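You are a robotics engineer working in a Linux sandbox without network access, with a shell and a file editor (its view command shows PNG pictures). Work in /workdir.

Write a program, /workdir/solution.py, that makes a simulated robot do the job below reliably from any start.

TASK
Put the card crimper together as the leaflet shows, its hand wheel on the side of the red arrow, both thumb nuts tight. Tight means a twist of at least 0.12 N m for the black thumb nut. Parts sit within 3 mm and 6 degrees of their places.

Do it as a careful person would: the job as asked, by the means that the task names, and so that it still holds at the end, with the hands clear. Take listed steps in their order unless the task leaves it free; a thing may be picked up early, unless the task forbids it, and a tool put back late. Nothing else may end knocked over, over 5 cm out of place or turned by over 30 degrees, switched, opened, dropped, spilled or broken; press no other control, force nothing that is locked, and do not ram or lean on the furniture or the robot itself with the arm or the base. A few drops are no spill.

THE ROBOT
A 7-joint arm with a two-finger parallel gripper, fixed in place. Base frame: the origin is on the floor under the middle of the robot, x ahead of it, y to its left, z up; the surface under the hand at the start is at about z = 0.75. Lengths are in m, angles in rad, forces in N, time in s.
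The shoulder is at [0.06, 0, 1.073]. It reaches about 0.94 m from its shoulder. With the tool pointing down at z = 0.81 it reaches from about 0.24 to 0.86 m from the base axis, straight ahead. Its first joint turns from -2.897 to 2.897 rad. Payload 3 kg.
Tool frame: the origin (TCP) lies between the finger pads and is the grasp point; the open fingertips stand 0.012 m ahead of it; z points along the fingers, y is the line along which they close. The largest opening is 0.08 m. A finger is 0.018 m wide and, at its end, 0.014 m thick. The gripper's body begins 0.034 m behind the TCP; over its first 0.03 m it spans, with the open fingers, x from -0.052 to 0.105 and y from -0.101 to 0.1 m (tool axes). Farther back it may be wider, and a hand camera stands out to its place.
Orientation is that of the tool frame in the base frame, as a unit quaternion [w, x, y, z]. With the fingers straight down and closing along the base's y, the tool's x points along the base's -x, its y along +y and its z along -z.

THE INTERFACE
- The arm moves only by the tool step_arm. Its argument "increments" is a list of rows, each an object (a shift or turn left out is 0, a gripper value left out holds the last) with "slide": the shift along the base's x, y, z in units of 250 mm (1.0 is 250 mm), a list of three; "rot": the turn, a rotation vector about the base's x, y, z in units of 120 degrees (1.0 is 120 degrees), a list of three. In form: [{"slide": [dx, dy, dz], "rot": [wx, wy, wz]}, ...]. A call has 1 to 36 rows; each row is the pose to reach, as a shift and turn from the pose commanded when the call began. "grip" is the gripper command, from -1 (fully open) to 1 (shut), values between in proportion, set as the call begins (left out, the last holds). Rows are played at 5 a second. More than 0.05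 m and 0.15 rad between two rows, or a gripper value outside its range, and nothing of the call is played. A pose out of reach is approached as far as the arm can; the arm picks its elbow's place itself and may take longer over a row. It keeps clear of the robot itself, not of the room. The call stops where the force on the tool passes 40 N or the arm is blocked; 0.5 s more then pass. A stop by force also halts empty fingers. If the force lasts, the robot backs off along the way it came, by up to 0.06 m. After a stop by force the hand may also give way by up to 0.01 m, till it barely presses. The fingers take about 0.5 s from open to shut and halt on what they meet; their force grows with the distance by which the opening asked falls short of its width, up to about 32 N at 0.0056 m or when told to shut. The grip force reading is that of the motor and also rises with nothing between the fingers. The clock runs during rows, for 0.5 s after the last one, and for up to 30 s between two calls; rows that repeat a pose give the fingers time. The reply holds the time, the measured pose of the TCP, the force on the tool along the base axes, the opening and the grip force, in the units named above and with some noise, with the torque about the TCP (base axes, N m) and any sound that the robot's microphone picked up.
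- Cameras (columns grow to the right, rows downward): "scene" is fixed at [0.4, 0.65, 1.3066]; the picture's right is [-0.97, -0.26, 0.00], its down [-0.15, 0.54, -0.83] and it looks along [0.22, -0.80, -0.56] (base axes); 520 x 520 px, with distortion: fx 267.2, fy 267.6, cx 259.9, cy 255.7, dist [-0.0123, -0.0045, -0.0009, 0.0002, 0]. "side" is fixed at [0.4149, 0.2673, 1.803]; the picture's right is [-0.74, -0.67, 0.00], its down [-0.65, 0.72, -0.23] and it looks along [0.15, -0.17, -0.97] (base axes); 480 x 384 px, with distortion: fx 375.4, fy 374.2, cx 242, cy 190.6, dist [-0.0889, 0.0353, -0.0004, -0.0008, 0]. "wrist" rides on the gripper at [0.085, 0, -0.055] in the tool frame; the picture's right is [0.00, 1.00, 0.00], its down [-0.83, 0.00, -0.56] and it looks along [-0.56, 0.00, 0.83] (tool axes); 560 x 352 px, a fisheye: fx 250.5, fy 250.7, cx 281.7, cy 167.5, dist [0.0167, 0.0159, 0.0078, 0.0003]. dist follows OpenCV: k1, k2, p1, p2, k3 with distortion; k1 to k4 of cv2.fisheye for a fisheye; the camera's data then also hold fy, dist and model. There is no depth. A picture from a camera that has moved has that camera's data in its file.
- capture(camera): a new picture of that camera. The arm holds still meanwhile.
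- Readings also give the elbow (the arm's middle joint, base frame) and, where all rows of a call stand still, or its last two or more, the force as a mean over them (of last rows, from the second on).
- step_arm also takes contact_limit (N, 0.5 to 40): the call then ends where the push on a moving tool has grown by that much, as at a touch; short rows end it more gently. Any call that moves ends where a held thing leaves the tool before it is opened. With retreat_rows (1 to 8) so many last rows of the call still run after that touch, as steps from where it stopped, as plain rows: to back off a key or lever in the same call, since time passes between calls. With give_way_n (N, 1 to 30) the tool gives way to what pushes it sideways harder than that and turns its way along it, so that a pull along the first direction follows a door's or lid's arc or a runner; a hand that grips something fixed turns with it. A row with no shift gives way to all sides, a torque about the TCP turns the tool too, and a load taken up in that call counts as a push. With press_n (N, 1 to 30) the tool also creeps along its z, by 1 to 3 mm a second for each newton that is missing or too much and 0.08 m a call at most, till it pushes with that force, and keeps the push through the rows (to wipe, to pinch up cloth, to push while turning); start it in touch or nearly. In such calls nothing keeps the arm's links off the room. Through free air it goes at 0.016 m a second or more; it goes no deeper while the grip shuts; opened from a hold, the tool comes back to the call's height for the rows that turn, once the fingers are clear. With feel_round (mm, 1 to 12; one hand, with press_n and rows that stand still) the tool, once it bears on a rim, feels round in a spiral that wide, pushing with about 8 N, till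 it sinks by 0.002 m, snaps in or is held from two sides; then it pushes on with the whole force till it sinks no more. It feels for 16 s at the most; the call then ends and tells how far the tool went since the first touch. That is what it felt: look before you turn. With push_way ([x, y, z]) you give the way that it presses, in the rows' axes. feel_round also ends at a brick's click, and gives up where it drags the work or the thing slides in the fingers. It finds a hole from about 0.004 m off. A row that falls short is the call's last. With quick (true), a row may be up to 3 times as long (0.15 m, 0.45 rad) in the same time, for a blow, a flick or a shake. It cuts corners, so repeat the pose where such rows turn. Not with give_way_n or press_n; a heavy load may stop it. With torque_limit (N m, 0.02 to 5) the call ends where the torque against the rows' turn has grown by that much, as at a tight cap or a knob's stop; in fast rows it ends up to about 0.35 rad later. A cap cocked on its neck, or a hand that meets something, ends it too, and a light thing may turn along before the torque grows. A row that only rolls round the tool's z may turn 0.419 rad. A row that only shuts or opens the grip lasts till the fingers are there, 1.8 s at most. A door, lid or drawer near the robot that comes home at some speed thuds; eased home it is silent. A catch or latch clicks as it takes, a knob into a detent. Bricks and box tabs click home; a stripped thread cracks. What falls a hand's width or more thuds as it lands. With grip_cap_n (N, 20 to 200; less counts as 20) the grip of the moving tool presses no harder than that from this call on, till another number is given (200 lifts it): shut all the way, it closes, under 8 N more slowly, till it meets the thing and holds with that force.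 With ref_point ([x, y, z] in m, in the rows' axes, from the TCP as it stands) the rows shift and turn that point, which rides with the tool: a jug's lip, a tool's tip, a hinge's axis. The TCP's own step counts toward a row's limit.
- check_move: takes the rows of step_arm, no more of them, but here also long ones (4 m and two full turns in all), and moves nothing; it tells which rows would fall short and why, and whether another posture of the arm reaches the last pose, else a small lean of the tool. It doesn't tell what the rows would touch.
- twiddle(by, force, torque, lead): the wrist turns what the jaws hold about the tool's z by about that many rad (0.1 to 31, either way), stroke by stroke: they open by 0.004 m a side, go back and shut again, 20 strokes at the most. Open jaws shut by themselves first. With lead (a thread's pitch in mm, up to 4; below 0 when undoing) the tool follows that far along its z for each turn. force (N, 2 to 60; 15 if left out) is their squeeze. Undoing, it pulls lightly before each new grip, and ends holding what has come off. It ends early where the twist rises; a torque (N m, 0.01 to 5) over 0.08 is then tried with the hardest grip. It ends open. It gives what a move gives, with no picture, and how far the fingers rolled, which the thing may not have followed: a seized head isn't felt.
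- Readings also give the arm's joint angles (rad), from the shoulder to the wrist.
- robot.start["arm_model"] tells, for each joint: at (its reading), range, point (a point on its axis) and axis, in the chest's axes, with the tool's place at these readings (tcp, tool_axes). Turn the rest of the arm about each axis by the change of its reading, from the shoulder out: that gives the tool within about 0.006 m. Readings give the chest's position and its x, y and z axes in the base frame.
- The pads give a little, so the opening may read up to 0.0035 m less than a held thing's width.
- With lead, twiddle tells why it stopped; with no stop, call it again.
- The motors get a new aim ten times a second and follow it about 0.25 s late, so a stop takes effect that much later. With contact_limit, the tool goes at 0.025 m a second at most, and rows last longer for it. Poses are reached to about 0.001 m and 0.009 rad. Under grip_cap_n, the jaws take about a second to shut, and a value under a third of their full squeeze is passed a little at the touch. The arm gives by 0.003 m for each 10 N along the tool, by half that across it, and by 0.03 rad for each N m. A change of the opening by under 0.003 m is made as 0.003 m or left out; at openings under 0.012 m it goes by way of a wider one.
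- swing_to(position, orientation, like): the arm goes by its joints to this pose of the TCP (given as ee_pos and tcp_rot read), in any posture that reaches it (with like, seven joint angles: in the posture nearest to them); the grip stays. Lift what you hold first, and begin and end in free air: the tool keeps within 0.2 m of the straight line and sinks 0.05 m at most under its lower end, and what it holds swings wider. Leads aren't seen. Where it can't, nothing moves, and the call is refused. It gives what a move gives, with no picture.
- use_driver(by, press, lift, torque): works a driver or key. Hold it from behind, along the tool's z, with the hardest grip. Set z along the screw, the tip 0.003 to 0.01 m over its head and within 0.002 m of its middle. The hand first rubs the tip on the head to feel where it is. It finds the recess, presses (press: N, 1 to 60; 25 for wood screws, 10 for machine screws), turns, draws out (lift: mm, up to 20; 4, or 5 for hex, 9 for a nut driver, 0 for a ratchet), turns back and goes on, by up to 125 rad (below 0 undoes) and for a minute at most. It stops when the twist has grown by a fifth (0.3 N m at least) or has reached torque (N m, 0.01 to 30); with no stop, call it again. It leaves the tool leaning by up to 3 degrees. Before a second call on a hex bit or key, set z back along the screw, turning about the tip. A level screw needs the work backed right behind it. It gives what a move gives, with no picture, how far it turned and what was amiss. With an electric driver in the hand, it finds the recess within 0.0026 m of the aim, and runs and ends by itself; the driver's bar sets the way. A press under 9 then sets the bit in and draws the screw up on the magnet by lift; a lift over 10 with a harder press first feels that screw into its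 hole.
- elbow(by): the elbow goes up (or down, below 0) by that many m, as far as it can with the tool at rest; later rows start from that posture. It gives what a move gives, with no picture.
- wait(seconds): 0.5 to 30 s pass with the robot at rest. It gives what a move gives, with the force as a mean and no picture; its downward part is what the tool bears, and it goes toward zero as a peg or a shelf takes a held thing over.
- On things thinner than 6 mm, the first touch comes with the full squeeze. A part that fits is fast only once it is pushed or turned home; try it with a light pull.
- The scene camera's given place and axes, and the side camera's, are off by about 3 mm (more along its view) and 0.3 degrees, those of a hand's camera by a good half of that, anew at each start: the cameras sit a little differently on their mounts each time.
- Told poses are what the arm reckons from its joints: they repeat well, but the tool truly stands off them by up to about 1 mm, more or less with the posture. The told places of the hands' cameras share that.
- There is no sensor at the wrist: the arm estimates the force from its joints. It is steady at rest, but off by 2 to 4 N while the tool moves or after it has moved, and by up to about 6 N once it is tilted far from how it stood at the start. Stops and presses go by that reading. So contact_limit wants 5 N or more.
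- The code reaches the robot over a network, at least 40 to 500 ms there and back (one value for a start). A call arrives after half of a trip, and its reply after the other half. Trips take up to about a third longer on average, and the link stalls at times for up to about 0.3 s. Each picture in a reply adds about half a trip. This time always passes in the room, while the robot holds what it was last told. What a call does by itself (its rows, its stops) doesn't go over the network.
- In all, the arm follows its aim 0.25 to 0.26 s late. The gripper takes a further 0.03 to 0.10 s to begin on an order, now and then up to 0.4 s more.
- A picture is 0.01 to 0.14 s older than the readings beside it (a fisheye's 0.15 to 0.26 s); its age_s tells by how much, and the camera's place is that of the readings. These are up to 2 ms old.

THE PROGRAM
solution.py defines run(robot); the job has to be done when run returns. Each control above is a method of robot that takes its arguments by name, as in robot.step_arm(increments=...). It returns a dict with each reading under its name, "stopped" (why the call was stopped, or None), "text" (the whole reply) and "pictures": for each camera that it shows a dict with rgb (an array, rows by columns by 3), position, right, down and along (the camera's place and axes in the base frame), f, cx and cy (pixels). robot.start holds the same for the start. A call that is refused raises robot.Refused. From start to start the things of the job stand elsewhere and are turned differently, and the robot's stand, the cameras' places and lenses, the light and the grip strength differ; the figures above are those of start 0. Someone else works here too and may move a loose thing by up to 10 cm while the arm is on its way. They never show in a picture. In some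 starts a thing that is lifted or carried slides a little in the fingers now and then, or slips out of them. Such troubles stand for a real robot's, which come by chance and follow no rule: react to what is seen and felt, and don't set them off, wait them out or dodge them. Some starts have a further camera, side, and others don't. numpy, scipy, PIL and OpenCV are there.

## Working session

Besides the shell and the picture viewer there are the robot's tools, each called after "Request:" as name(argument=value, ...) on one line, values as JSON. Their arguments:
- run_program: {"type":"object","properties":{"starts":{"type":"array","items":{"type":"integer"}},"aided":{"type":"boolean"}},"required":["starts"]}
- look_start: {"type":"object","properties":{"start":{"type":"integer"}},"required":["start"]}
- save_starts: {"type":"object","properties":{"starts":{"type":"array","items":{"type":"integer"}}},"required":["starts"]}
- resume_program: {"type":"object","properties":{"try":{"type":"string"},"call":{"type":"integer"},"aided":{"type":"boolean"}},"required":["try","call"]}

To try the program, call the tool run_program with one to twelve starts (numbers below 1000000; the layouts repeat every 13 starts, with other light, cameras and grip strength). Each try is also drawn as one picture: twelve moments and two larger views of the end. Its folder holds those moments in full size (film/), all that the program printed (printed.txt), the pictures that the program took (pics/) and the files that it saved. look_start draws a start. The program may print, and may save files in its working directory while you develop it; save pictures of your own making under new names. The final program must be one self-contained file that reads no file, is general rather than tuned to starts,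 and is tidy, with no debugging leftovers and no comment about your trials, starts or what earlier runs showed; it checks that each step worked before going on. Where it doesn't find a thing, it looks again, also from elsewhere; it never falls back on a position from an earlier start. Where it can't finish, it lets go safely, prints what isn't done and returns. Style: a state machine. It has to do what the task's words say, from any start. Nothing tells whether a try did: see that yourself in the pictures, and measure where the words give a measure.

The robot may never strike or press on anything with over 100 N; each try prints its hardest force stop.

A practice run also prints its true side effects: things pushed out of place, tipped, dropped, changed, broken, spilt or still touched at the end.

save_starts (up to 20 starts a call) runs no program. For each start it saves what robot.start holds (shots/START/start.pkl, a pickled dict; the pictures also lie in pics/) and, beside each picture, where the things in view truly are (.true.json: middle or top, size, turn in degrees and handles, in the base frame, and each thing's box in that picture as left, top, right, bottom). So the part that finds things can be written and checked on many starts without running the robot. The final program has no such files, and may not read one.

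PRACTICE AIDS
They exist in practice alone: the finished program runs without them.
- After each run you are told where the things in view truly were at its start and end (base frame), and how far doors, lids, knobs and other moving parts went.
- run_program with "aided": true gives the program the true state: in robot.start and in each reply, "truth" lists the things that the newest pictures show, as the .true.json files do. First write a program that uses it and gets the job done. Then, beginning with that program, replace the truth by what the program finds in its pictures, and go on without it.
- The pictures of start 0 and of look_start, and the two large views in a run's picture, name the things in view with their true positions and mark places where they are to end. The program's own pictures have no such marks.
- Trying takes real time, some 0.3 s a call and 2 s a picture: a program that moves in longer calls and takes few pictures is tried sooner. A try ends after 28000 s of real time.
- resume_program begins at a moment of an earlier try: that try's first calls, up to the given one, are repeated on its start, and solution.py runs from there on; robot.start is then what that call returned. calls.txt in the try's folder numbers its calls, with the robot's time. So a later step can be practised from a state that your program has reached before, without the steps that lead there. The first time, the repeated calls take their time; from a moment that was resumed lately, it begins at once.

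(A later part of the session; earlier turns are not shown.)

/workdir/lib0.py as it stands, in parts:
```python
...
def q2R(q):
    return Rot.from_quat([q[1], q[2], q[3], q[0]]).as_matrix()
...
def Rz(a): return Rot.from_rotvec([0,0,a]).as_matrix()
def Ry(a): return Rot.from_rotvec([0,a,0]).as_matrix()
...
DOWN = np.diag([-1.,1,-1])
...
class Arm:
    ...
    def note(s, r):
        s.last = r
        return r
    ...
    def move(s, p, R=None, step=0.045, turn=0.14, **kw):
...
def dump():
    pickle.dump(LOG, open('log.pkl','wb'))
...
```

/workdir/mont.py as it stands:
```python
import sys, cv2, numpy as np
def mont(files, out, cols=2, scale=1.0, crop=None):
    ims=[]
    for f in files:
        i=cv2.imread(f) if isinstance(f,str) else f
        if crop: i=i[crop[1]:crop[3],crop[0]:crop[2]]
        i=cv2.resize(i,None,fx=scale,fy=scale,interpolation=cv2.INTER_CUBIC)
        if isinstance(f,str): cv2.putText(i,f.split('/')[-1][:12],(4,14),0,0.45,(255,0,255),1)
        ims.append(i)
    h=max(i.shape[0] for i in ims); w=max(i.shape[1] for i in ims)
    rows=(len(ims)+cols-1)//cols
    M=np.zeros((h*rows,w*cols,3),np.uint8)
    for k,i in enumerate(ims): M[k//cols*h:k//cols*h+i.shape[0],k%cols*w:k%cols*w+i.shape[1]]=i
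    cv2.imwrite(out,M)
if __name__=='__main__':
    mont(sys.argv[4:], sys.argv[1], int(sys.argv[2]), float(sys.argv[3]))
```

View /workdir/v/a.png

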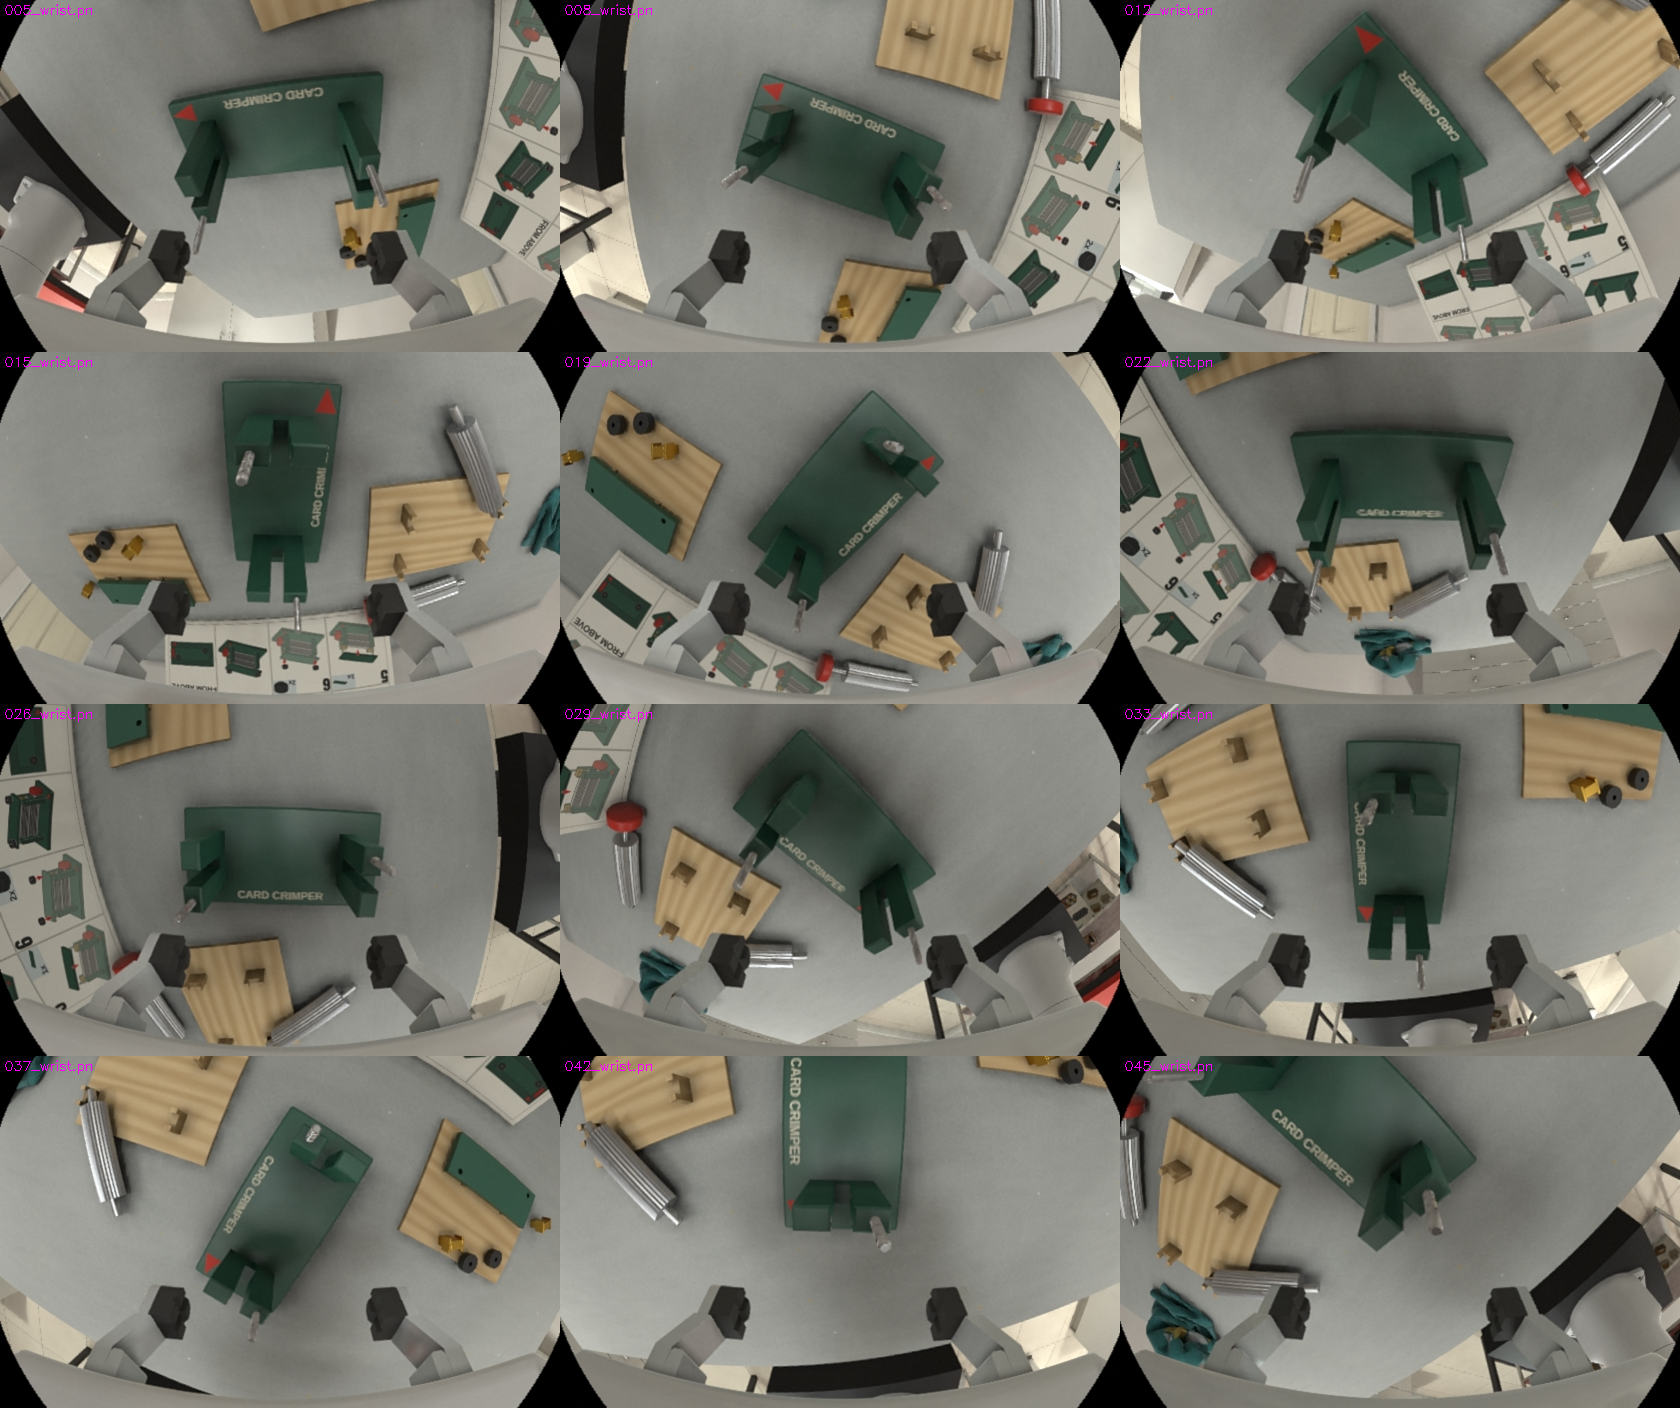

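View /workdir/v/c.png

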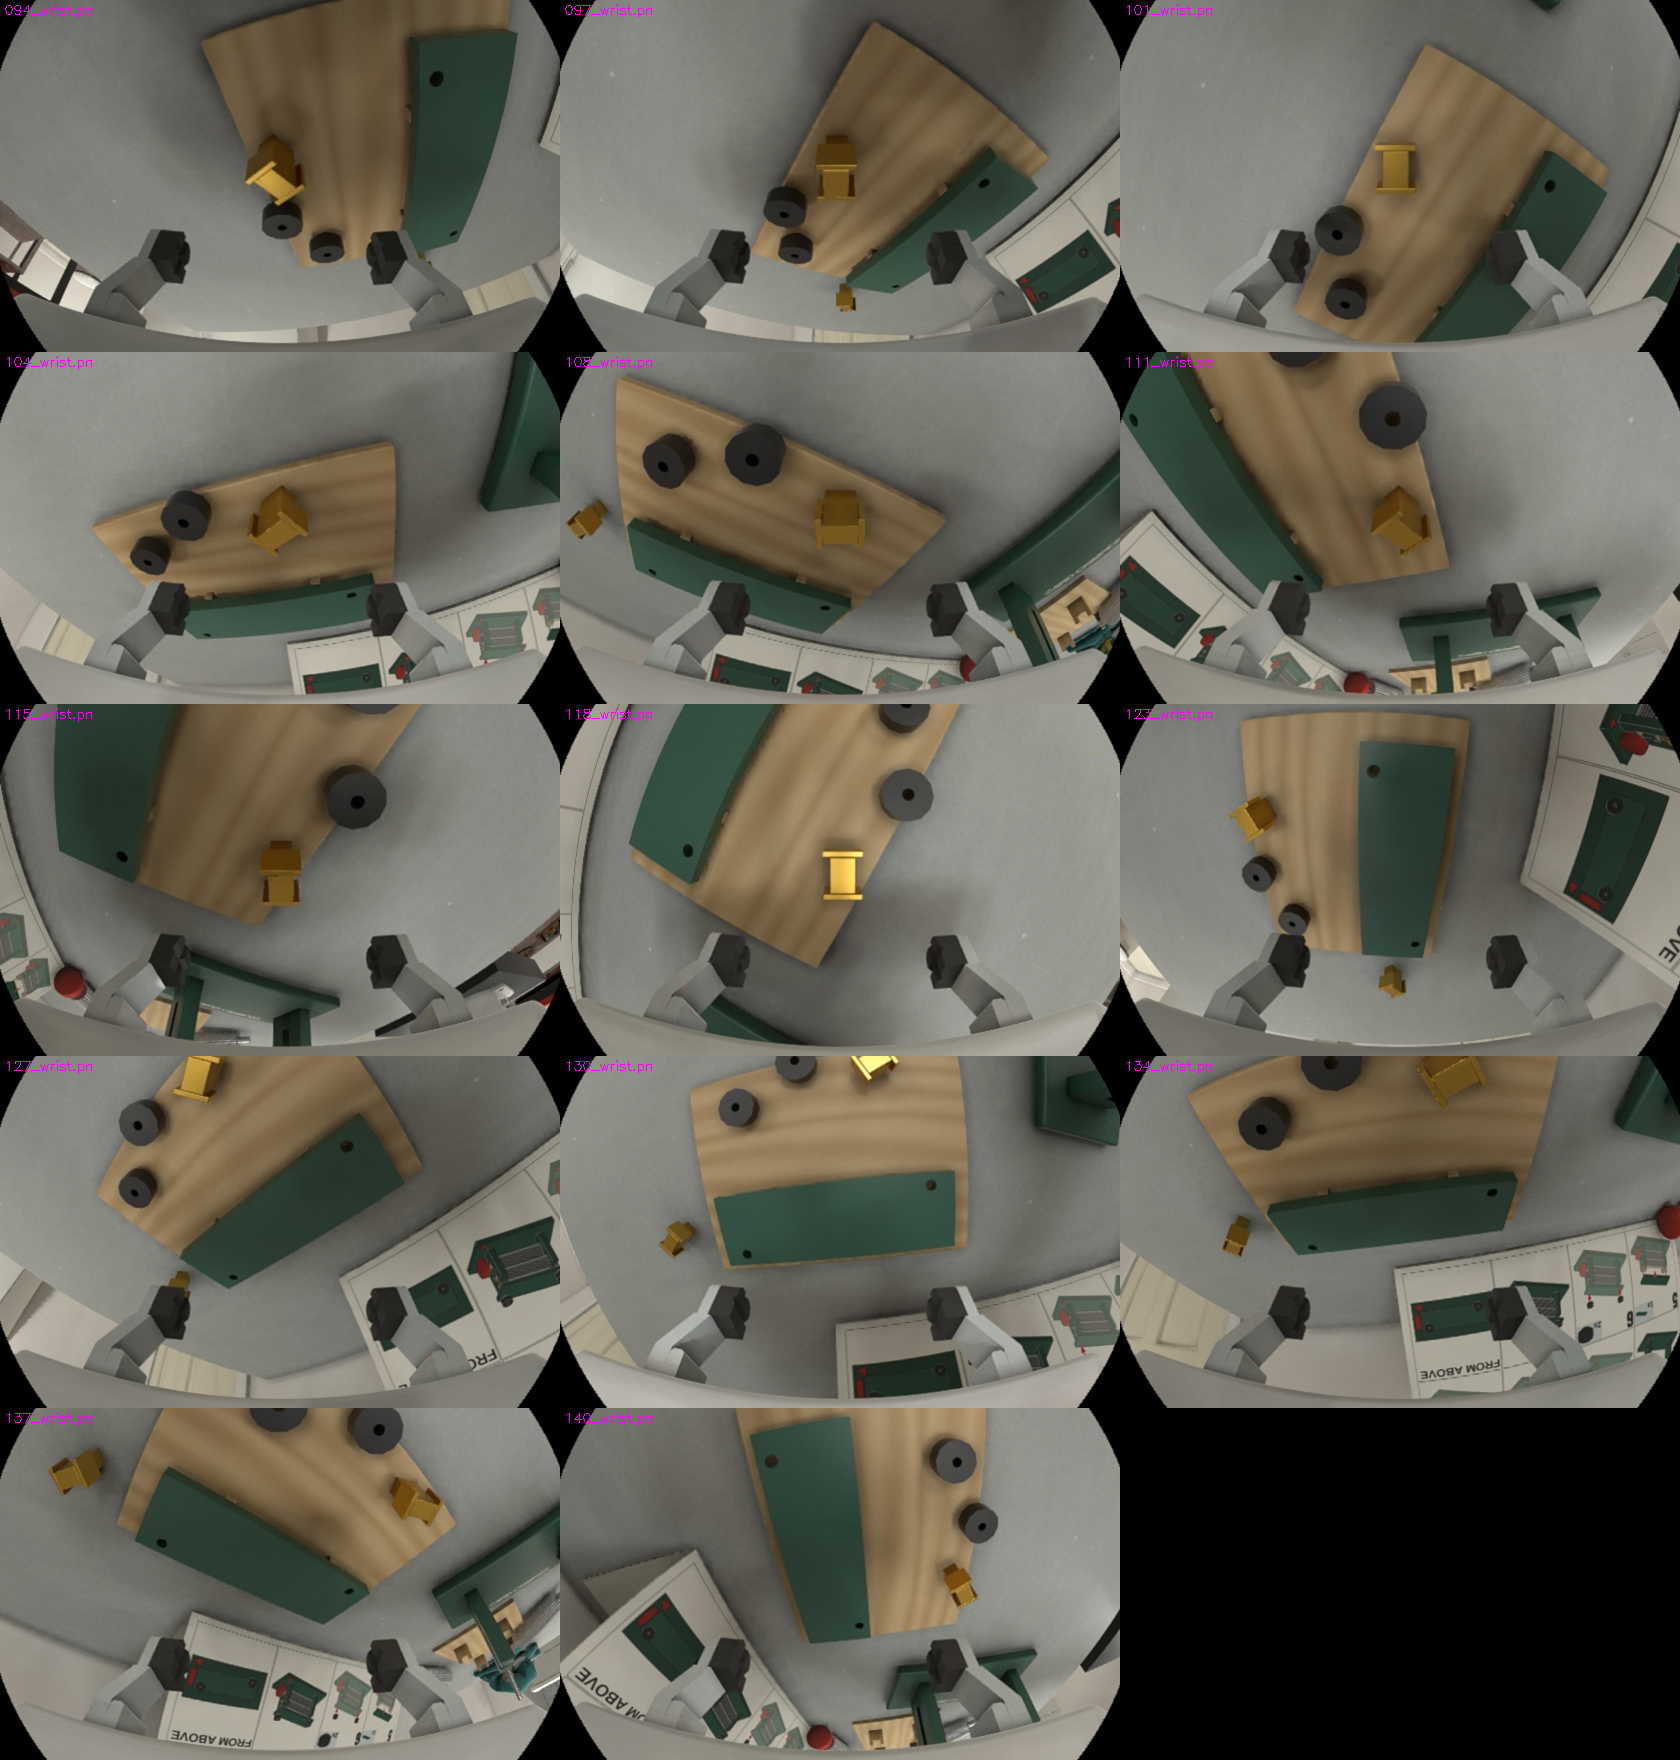

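```bash
cd /workdir; cat lib0.py > solution.py; cat >> solution.py <<'EOF'

def run(robot):
    a = Arm(robot)
    D = np.radians
    cam = robot.start['pictures']['scene']
    out=[]
    def shot():
        a.note(robot.wait(seconds=0.5))
        r = robot.capture(camera='scene')
        out.append(dict(pic=r['pictures']['scene'], ee=a.last['ee_pos'], q=a.last['tcp_rot'], j=a.last['joint angles'], gap=a.last['finger_gap']))
        print(a.last['ee_pos'], a.last['joint angles'])
    a.move([0.44,0.2,1.15])
    P=[0.44,0.42,1.15]
    a.move(P, Rz(D(15))@DOWN); shot()
    a.move(P, Rz(D(105))@DOWN); shot()
    a.move(P, Rz(D(190))@DOWN); shot()
    a.move(P, Rz(D(105))@DOWN)
    a.move(P, Rz(D(15))@DOWN)
    a.move(P, Rz(D(-75))@DOWN); shot()
    a.move([0.42,0.45,1.25], Rz(D(15))@DOWN); shot()
    a.move([0.42,0.45,1.25], Rz(D(15))@DOWN, grip=0.3); shot()
    a.move([0.42,0.47,1.25], Rz(D(105))@DOWN); shot()
    a.move([0.42,0.47,1.22], Rz(D(105))@Ry(D(-60))@DOWN, grip=-1); shot()
    pickle.dump(out, open('hand.pkl','wb'))
    for g in (-1,-0.5,0,0.4,0.7,1):
        r=a.move([0.42,0.47,1.22], grip=g); r=robot.wait(seconds=1)
        print(g, r['finger_gap'], r['gripper_force'])
        robot.capture(camera='wrist')
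EOF
```

```text
(no output)
```

Request:
run_program(starts=[0], aided=true)

```text
start 0: the program ran to its end; ended at 55 s after 45 calls; force stops 0; side effects: none; picture: runs/006_start0/film.png
truly, at the start (base frame, m): crimper frame middle [0.638, 0.068, 0.82], turned -9.0 degrees; hand wheel roller middle [0.758, 0.336, 0.785], turned -99.0 degrees; plain roller middle [0.619, 0.357, 0.774], turned -10.0 degrees; brass pressure block middle [0.685, -0.277, 0.773], turned 71.0 degrees; brass pressure block middle [0.723, -0.125, 0.773], turned -106.0 degrees; crimper bridge middle [0.778, -0.213, 0.771], turned -92.0 degrees; black thumb nut middle [0.626, -0.221, 0.758], turned 98.0 degrees; black thumb nut middle [0.659, -0.055, 0.758], turned -74.0 degrees
truly, at the end (base frame, m): crimper frame middle [0.638, 0.068, 0.82], turned -9.0 degrees; hand wheel roller middle [0.758, 0.336, 0.785], turned -99.0 degrees; plain roller middle [0.619, 0.357, 0.774], turned -10.0 degrees; brass pressure block middle [0.685, -0.277, 0.773], turned 71.0 degrees; brass pressure block middle [0.723, -0.125, 0.773], turned -106.0 degrees; crimper bridge middle [0.778, -0.213, 0.771], turned -92.0 degrees; black thumb nut middle [0.626, -0.221, 0.758], turned 98.0 degrees; black thumb nut middle [0.659, -0.055, 0.758], turned -74.0 degrees
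[0.4399, 0.4202, 1.1501] [0.302, 0.017, 0.538, 1.847, -0.007, 1.283, 0.576]
[0.44, 0.4201, 1.1501] [0.297, 0.016, 0.541, 1.847, -0.002, 1.281, -0.995]
[0.4398, 0.4202, 1.1503] [0.295, 0.014, 0.543, 1.85, -0.005, 1.279, -2.473]
[0.4396, 0.42, 1.1505] [2.255, 0.504, -1.667, 1.826, 0.508, 1.391, 1.78]
[0.4202, 0.4498, 1.25] [2.075, 0.213, -1.326, 1.52, 0.208, 1.573, 0.492]
[0.4202, 0.4498, 1.2501] [2.075, 0.213, -1.326, 1.52, 0.208, 1.573, 0.492]
[0.4197, 0.47, 1.2504] [1.843, 0.223, -1.065, 1.45, 0.194, 1.585, -1.042]
[0.42, 0.4697, 1.2201] [2.072, -0.468, -1.159, 2.138, 0.689, 0.677, -1.452]
-1 0.0799 0.0
-0.5 0.0601 0.1
0 0.0399 0.0
0.4 0.0241 0.0
0.7 0.0119 0.0
1 0.0 24.6
```

```bash
cd /workdir; cat > geo.py <<'EOF'
import numpy as np, cv2
from scipy.spatial.transform import Rotation as Rot
from lib0 import q2R, Rz, Ry, Rx, DOWN
class Cam:
    def __init__(s, pic):
        s.p=np.array(pic['position'],float)
        R=np.array([pic['right'],pic['down'],pic['along']],float).T
        u,_,vt=np.linalg.svd(R); s.R=u@vt
        s.f=np.array([pic['f'],pic.get('fy',pic['f'])]); s.c=np.array([pic['cx'],pic['cy']])
        s.k=np.array(pic.get('dist',[0]*5),float); s.fish=pic.get('model')=='fisheye'
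        s.rgb=pic.get('rgb')
    def pix(s,Q):
        if s.fish:
            r=np.hypot(Q[...,0],Q[...,1])+1e-12; t=np.arctan2(r,Q[...,2]); t2=t*t; k=s.k
            d=t*(1+t2*(k[0]+t2*(k[1]+t2*(k[2]+t2*k[3]))))
            return Q[...,:2]*(d/r)[...,None]*s.f+s.c
        x,y=Q[...,0]/Q[...,2],Q[...,1]/Q[...,2]; r2=x*x+y*y; k=s.k
        g=1+k[0]*r2+k[1]*r2*r2+k[4]*r2**3
        return np.stack([x*g+2*k[2]*x*y+k[3]*(r2+2*x*x), y*g+k[2]*(r2+2*y*y)+2*k[3]*x*y],-1)*s.f+s.c
    def proj(s,P): return s.pix((np.asarray(P,float)-s.p)@s.R)
    def ray(s,uv):
        m=(np.asarray(uv,float)-s.c)/s.f
        d=np.hypot(m[...,0],m[...,1])+1e-12; t=d.copy(); k=s.k
        if s.fish:
            for _ in range(12):
                t2=t*t; t=d/(1+t2*(k[0]+t2*(k[1]+t2*(k[2]+t2*k[3]))))
            Q=np.concatenate([m*(np.sin(t)/d)[...,None],np.cos(t)[...,None]],-1)
        else:
            for _ in range(12):
                t=d/(1+k[0]*t*t+k[1]*t**4)
            Q=np.concatenate([m*(t/d)[...,None],np.ones_like(t)[...,None]],-1); Q/=np.linalg.norm(Q,axis=-1,keepdims=True)
        return Q@s.R.T
def rectify(cam, O, ax, ay, xr, yr, res):
    xs=np.arange(xr[0],xr[1],res); ys=np.arange(yr[0],yr[1],res)
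    X,Y=np.meshgrid(xs,ys)
    uv=cam.proj(np.asarray(O)+X[...,None]*np.asarray(ax)+Y[...,None]*np.asarray(ay)).astype(np.float32)
    return cv2.remap(cam.rgb,uv[...,0],uv[...,1],cv2.INTER_CUBIC)
def grid(im,xr,yr,res,step,col=(0,255,255)):
    im=im.copy(); o=im.copy()
    for x in np.arange(np.ceil(xr[0]/step)*step,xr[1],step):
        u=int(round((x-xr[0])/res)); cv2.line(o,(u,0),(u,im.shape[0]),col,1)
    for y in np.arange(np.ceil(yr[0]/step)*step,yr[1],step):
        v=int(round((y-yr[0])/res)); cv2.line(o,(0,v),(im.shape[1],v),col,1)
    im=cv2.addWeighted(im,0.75,o,0.25,0)
    for x in np.arange(np.ceil(xr[0]/step)*step,xr[1],step):
        cv2.putText(im,'%d'%round(x*1000),(int((x-xr[0])/res)-8,10),0,0.33,(255,0,255),1)
    for y in np.arange(np.ceil(yr[0]/step)*step,yr[1],step):
        cv2.putText(im,'%d'%round(y*1000),(0,int((y-yr[0])/res)+3),0,0.33,(255,0,255),1)
    return im
EOF
python3 -c "
from geo import *
import pickle
from mont import mont
L=pickle.load(open('runs/006_start0/hand.pkl','rb'))
ims=[]
for k,axis in [(4,0),(6,1),(2,0),(3,1)]:
    e=L[k]; c=Cam(e['pic']); R=q2R(e['q'])
    xr=(-0.14,0.14); yr=(-0.2,0.03)
    im=rectify(c,e['ee'],R[:,axis],R[:,2],xr,yr,0.0004)[...,::-1]
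    print((c.p-e['ee'])@R)
    ims.append(grid(im,xr,yr,0.0004,0.02))
mont(ims,'v/a.png')
"
```

```text
[-0.03228901  0.19860196 -0.0566244 ]
[-0.17891899 -0.02732456 -0.05646144]
[-0.00025861 -0.23353204 -0.15583481]
[ 0.23175131  0.02321089 -0.15680546]
```

View /workdir/v/a.png

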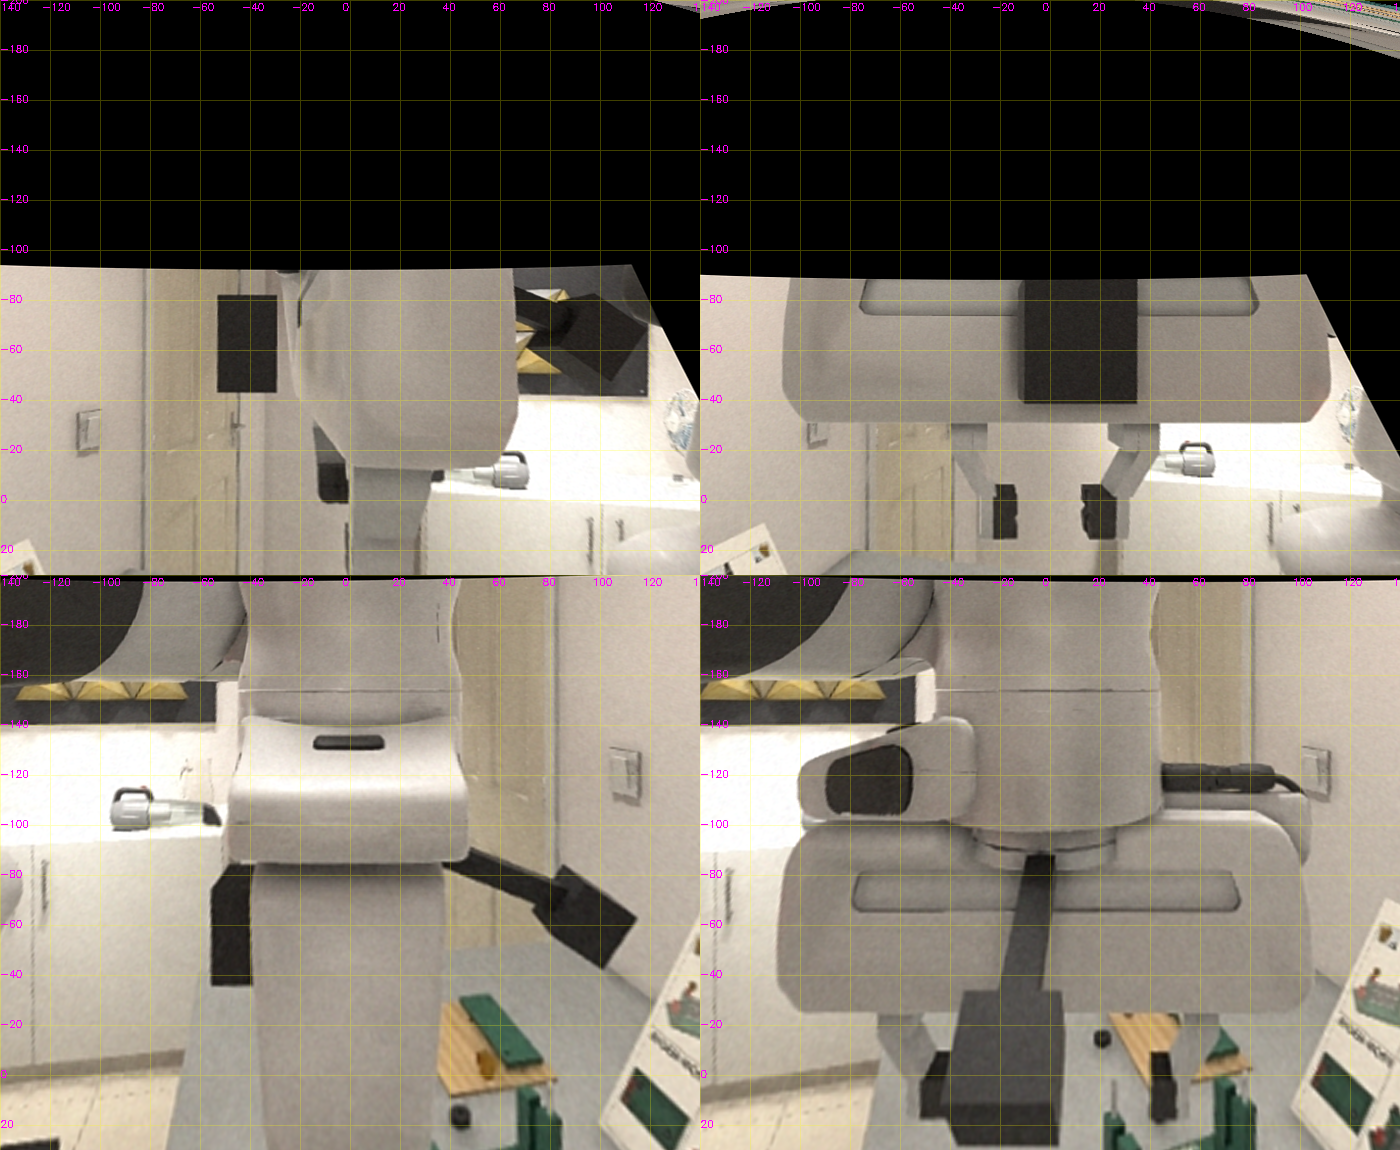

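```bash
cd /workdir; python3 -c "
from geo import *
import pickle
from mont import mont
L=pickle.load(open('runs/005_start4/log.pkl','rb'))
F=np.array([0.565,0.007,0.75]); R=Rz(np.radians(169))
def br(i): return np.clip((i/255.)**0.6*255*1.1,0,255).astype(np.uint8)
ims=[]
for k,x in [(3,-0.06),(19,-0.06),(14,0.076)]:
    c=Cam(L[k]['pic']); print(k,(c.p-F)@R)
    xr=(-0.05,0.05); yr=(-0.15,0.0)
    im=rectify(c,F+R[:,0]*x,R[:,1],-R[:,2],xr,yr,0.0002)[...,::-1]
    ims.append(grid(br(im),xr,yr,0.0002,0.01))
for k,x in [(10,0.068),(14,0.068),(19,-0.068)]:
    c=Cam(L[k]['pic']); print(k,(c.p-F)@R)
    xr=(-0.05,0.05); yr=(x-0.04,x+0.04)
    im=rectify(c,F+R[:,2]*0.105,R[:,1],R[:,0],xr,yr,0.0002)[...,::-1]
    ims.append(grid(br(im),xr,yr,0.0002,0.01))
mont(ims,'v/a.png',3)
im=cv2.imread('v/a.png'); cv2.imwrite('v/a.png',im[:1150])
"
```

```text
3 [0.12478254 0.00214912 0.25      ]
19 [-2.37687157e-02  1.67798170e-04  2.39200000e-01]
14 [0.13589378 0.00053967 0.2259    ]
10 [ 0.02203719 -0.00121747  0.2389    ]
14 [0.13589378 0.00053967 0.2259    ]
19 [-2.37687157e-02  1.67798170e-04  2.39200000e-01]
```

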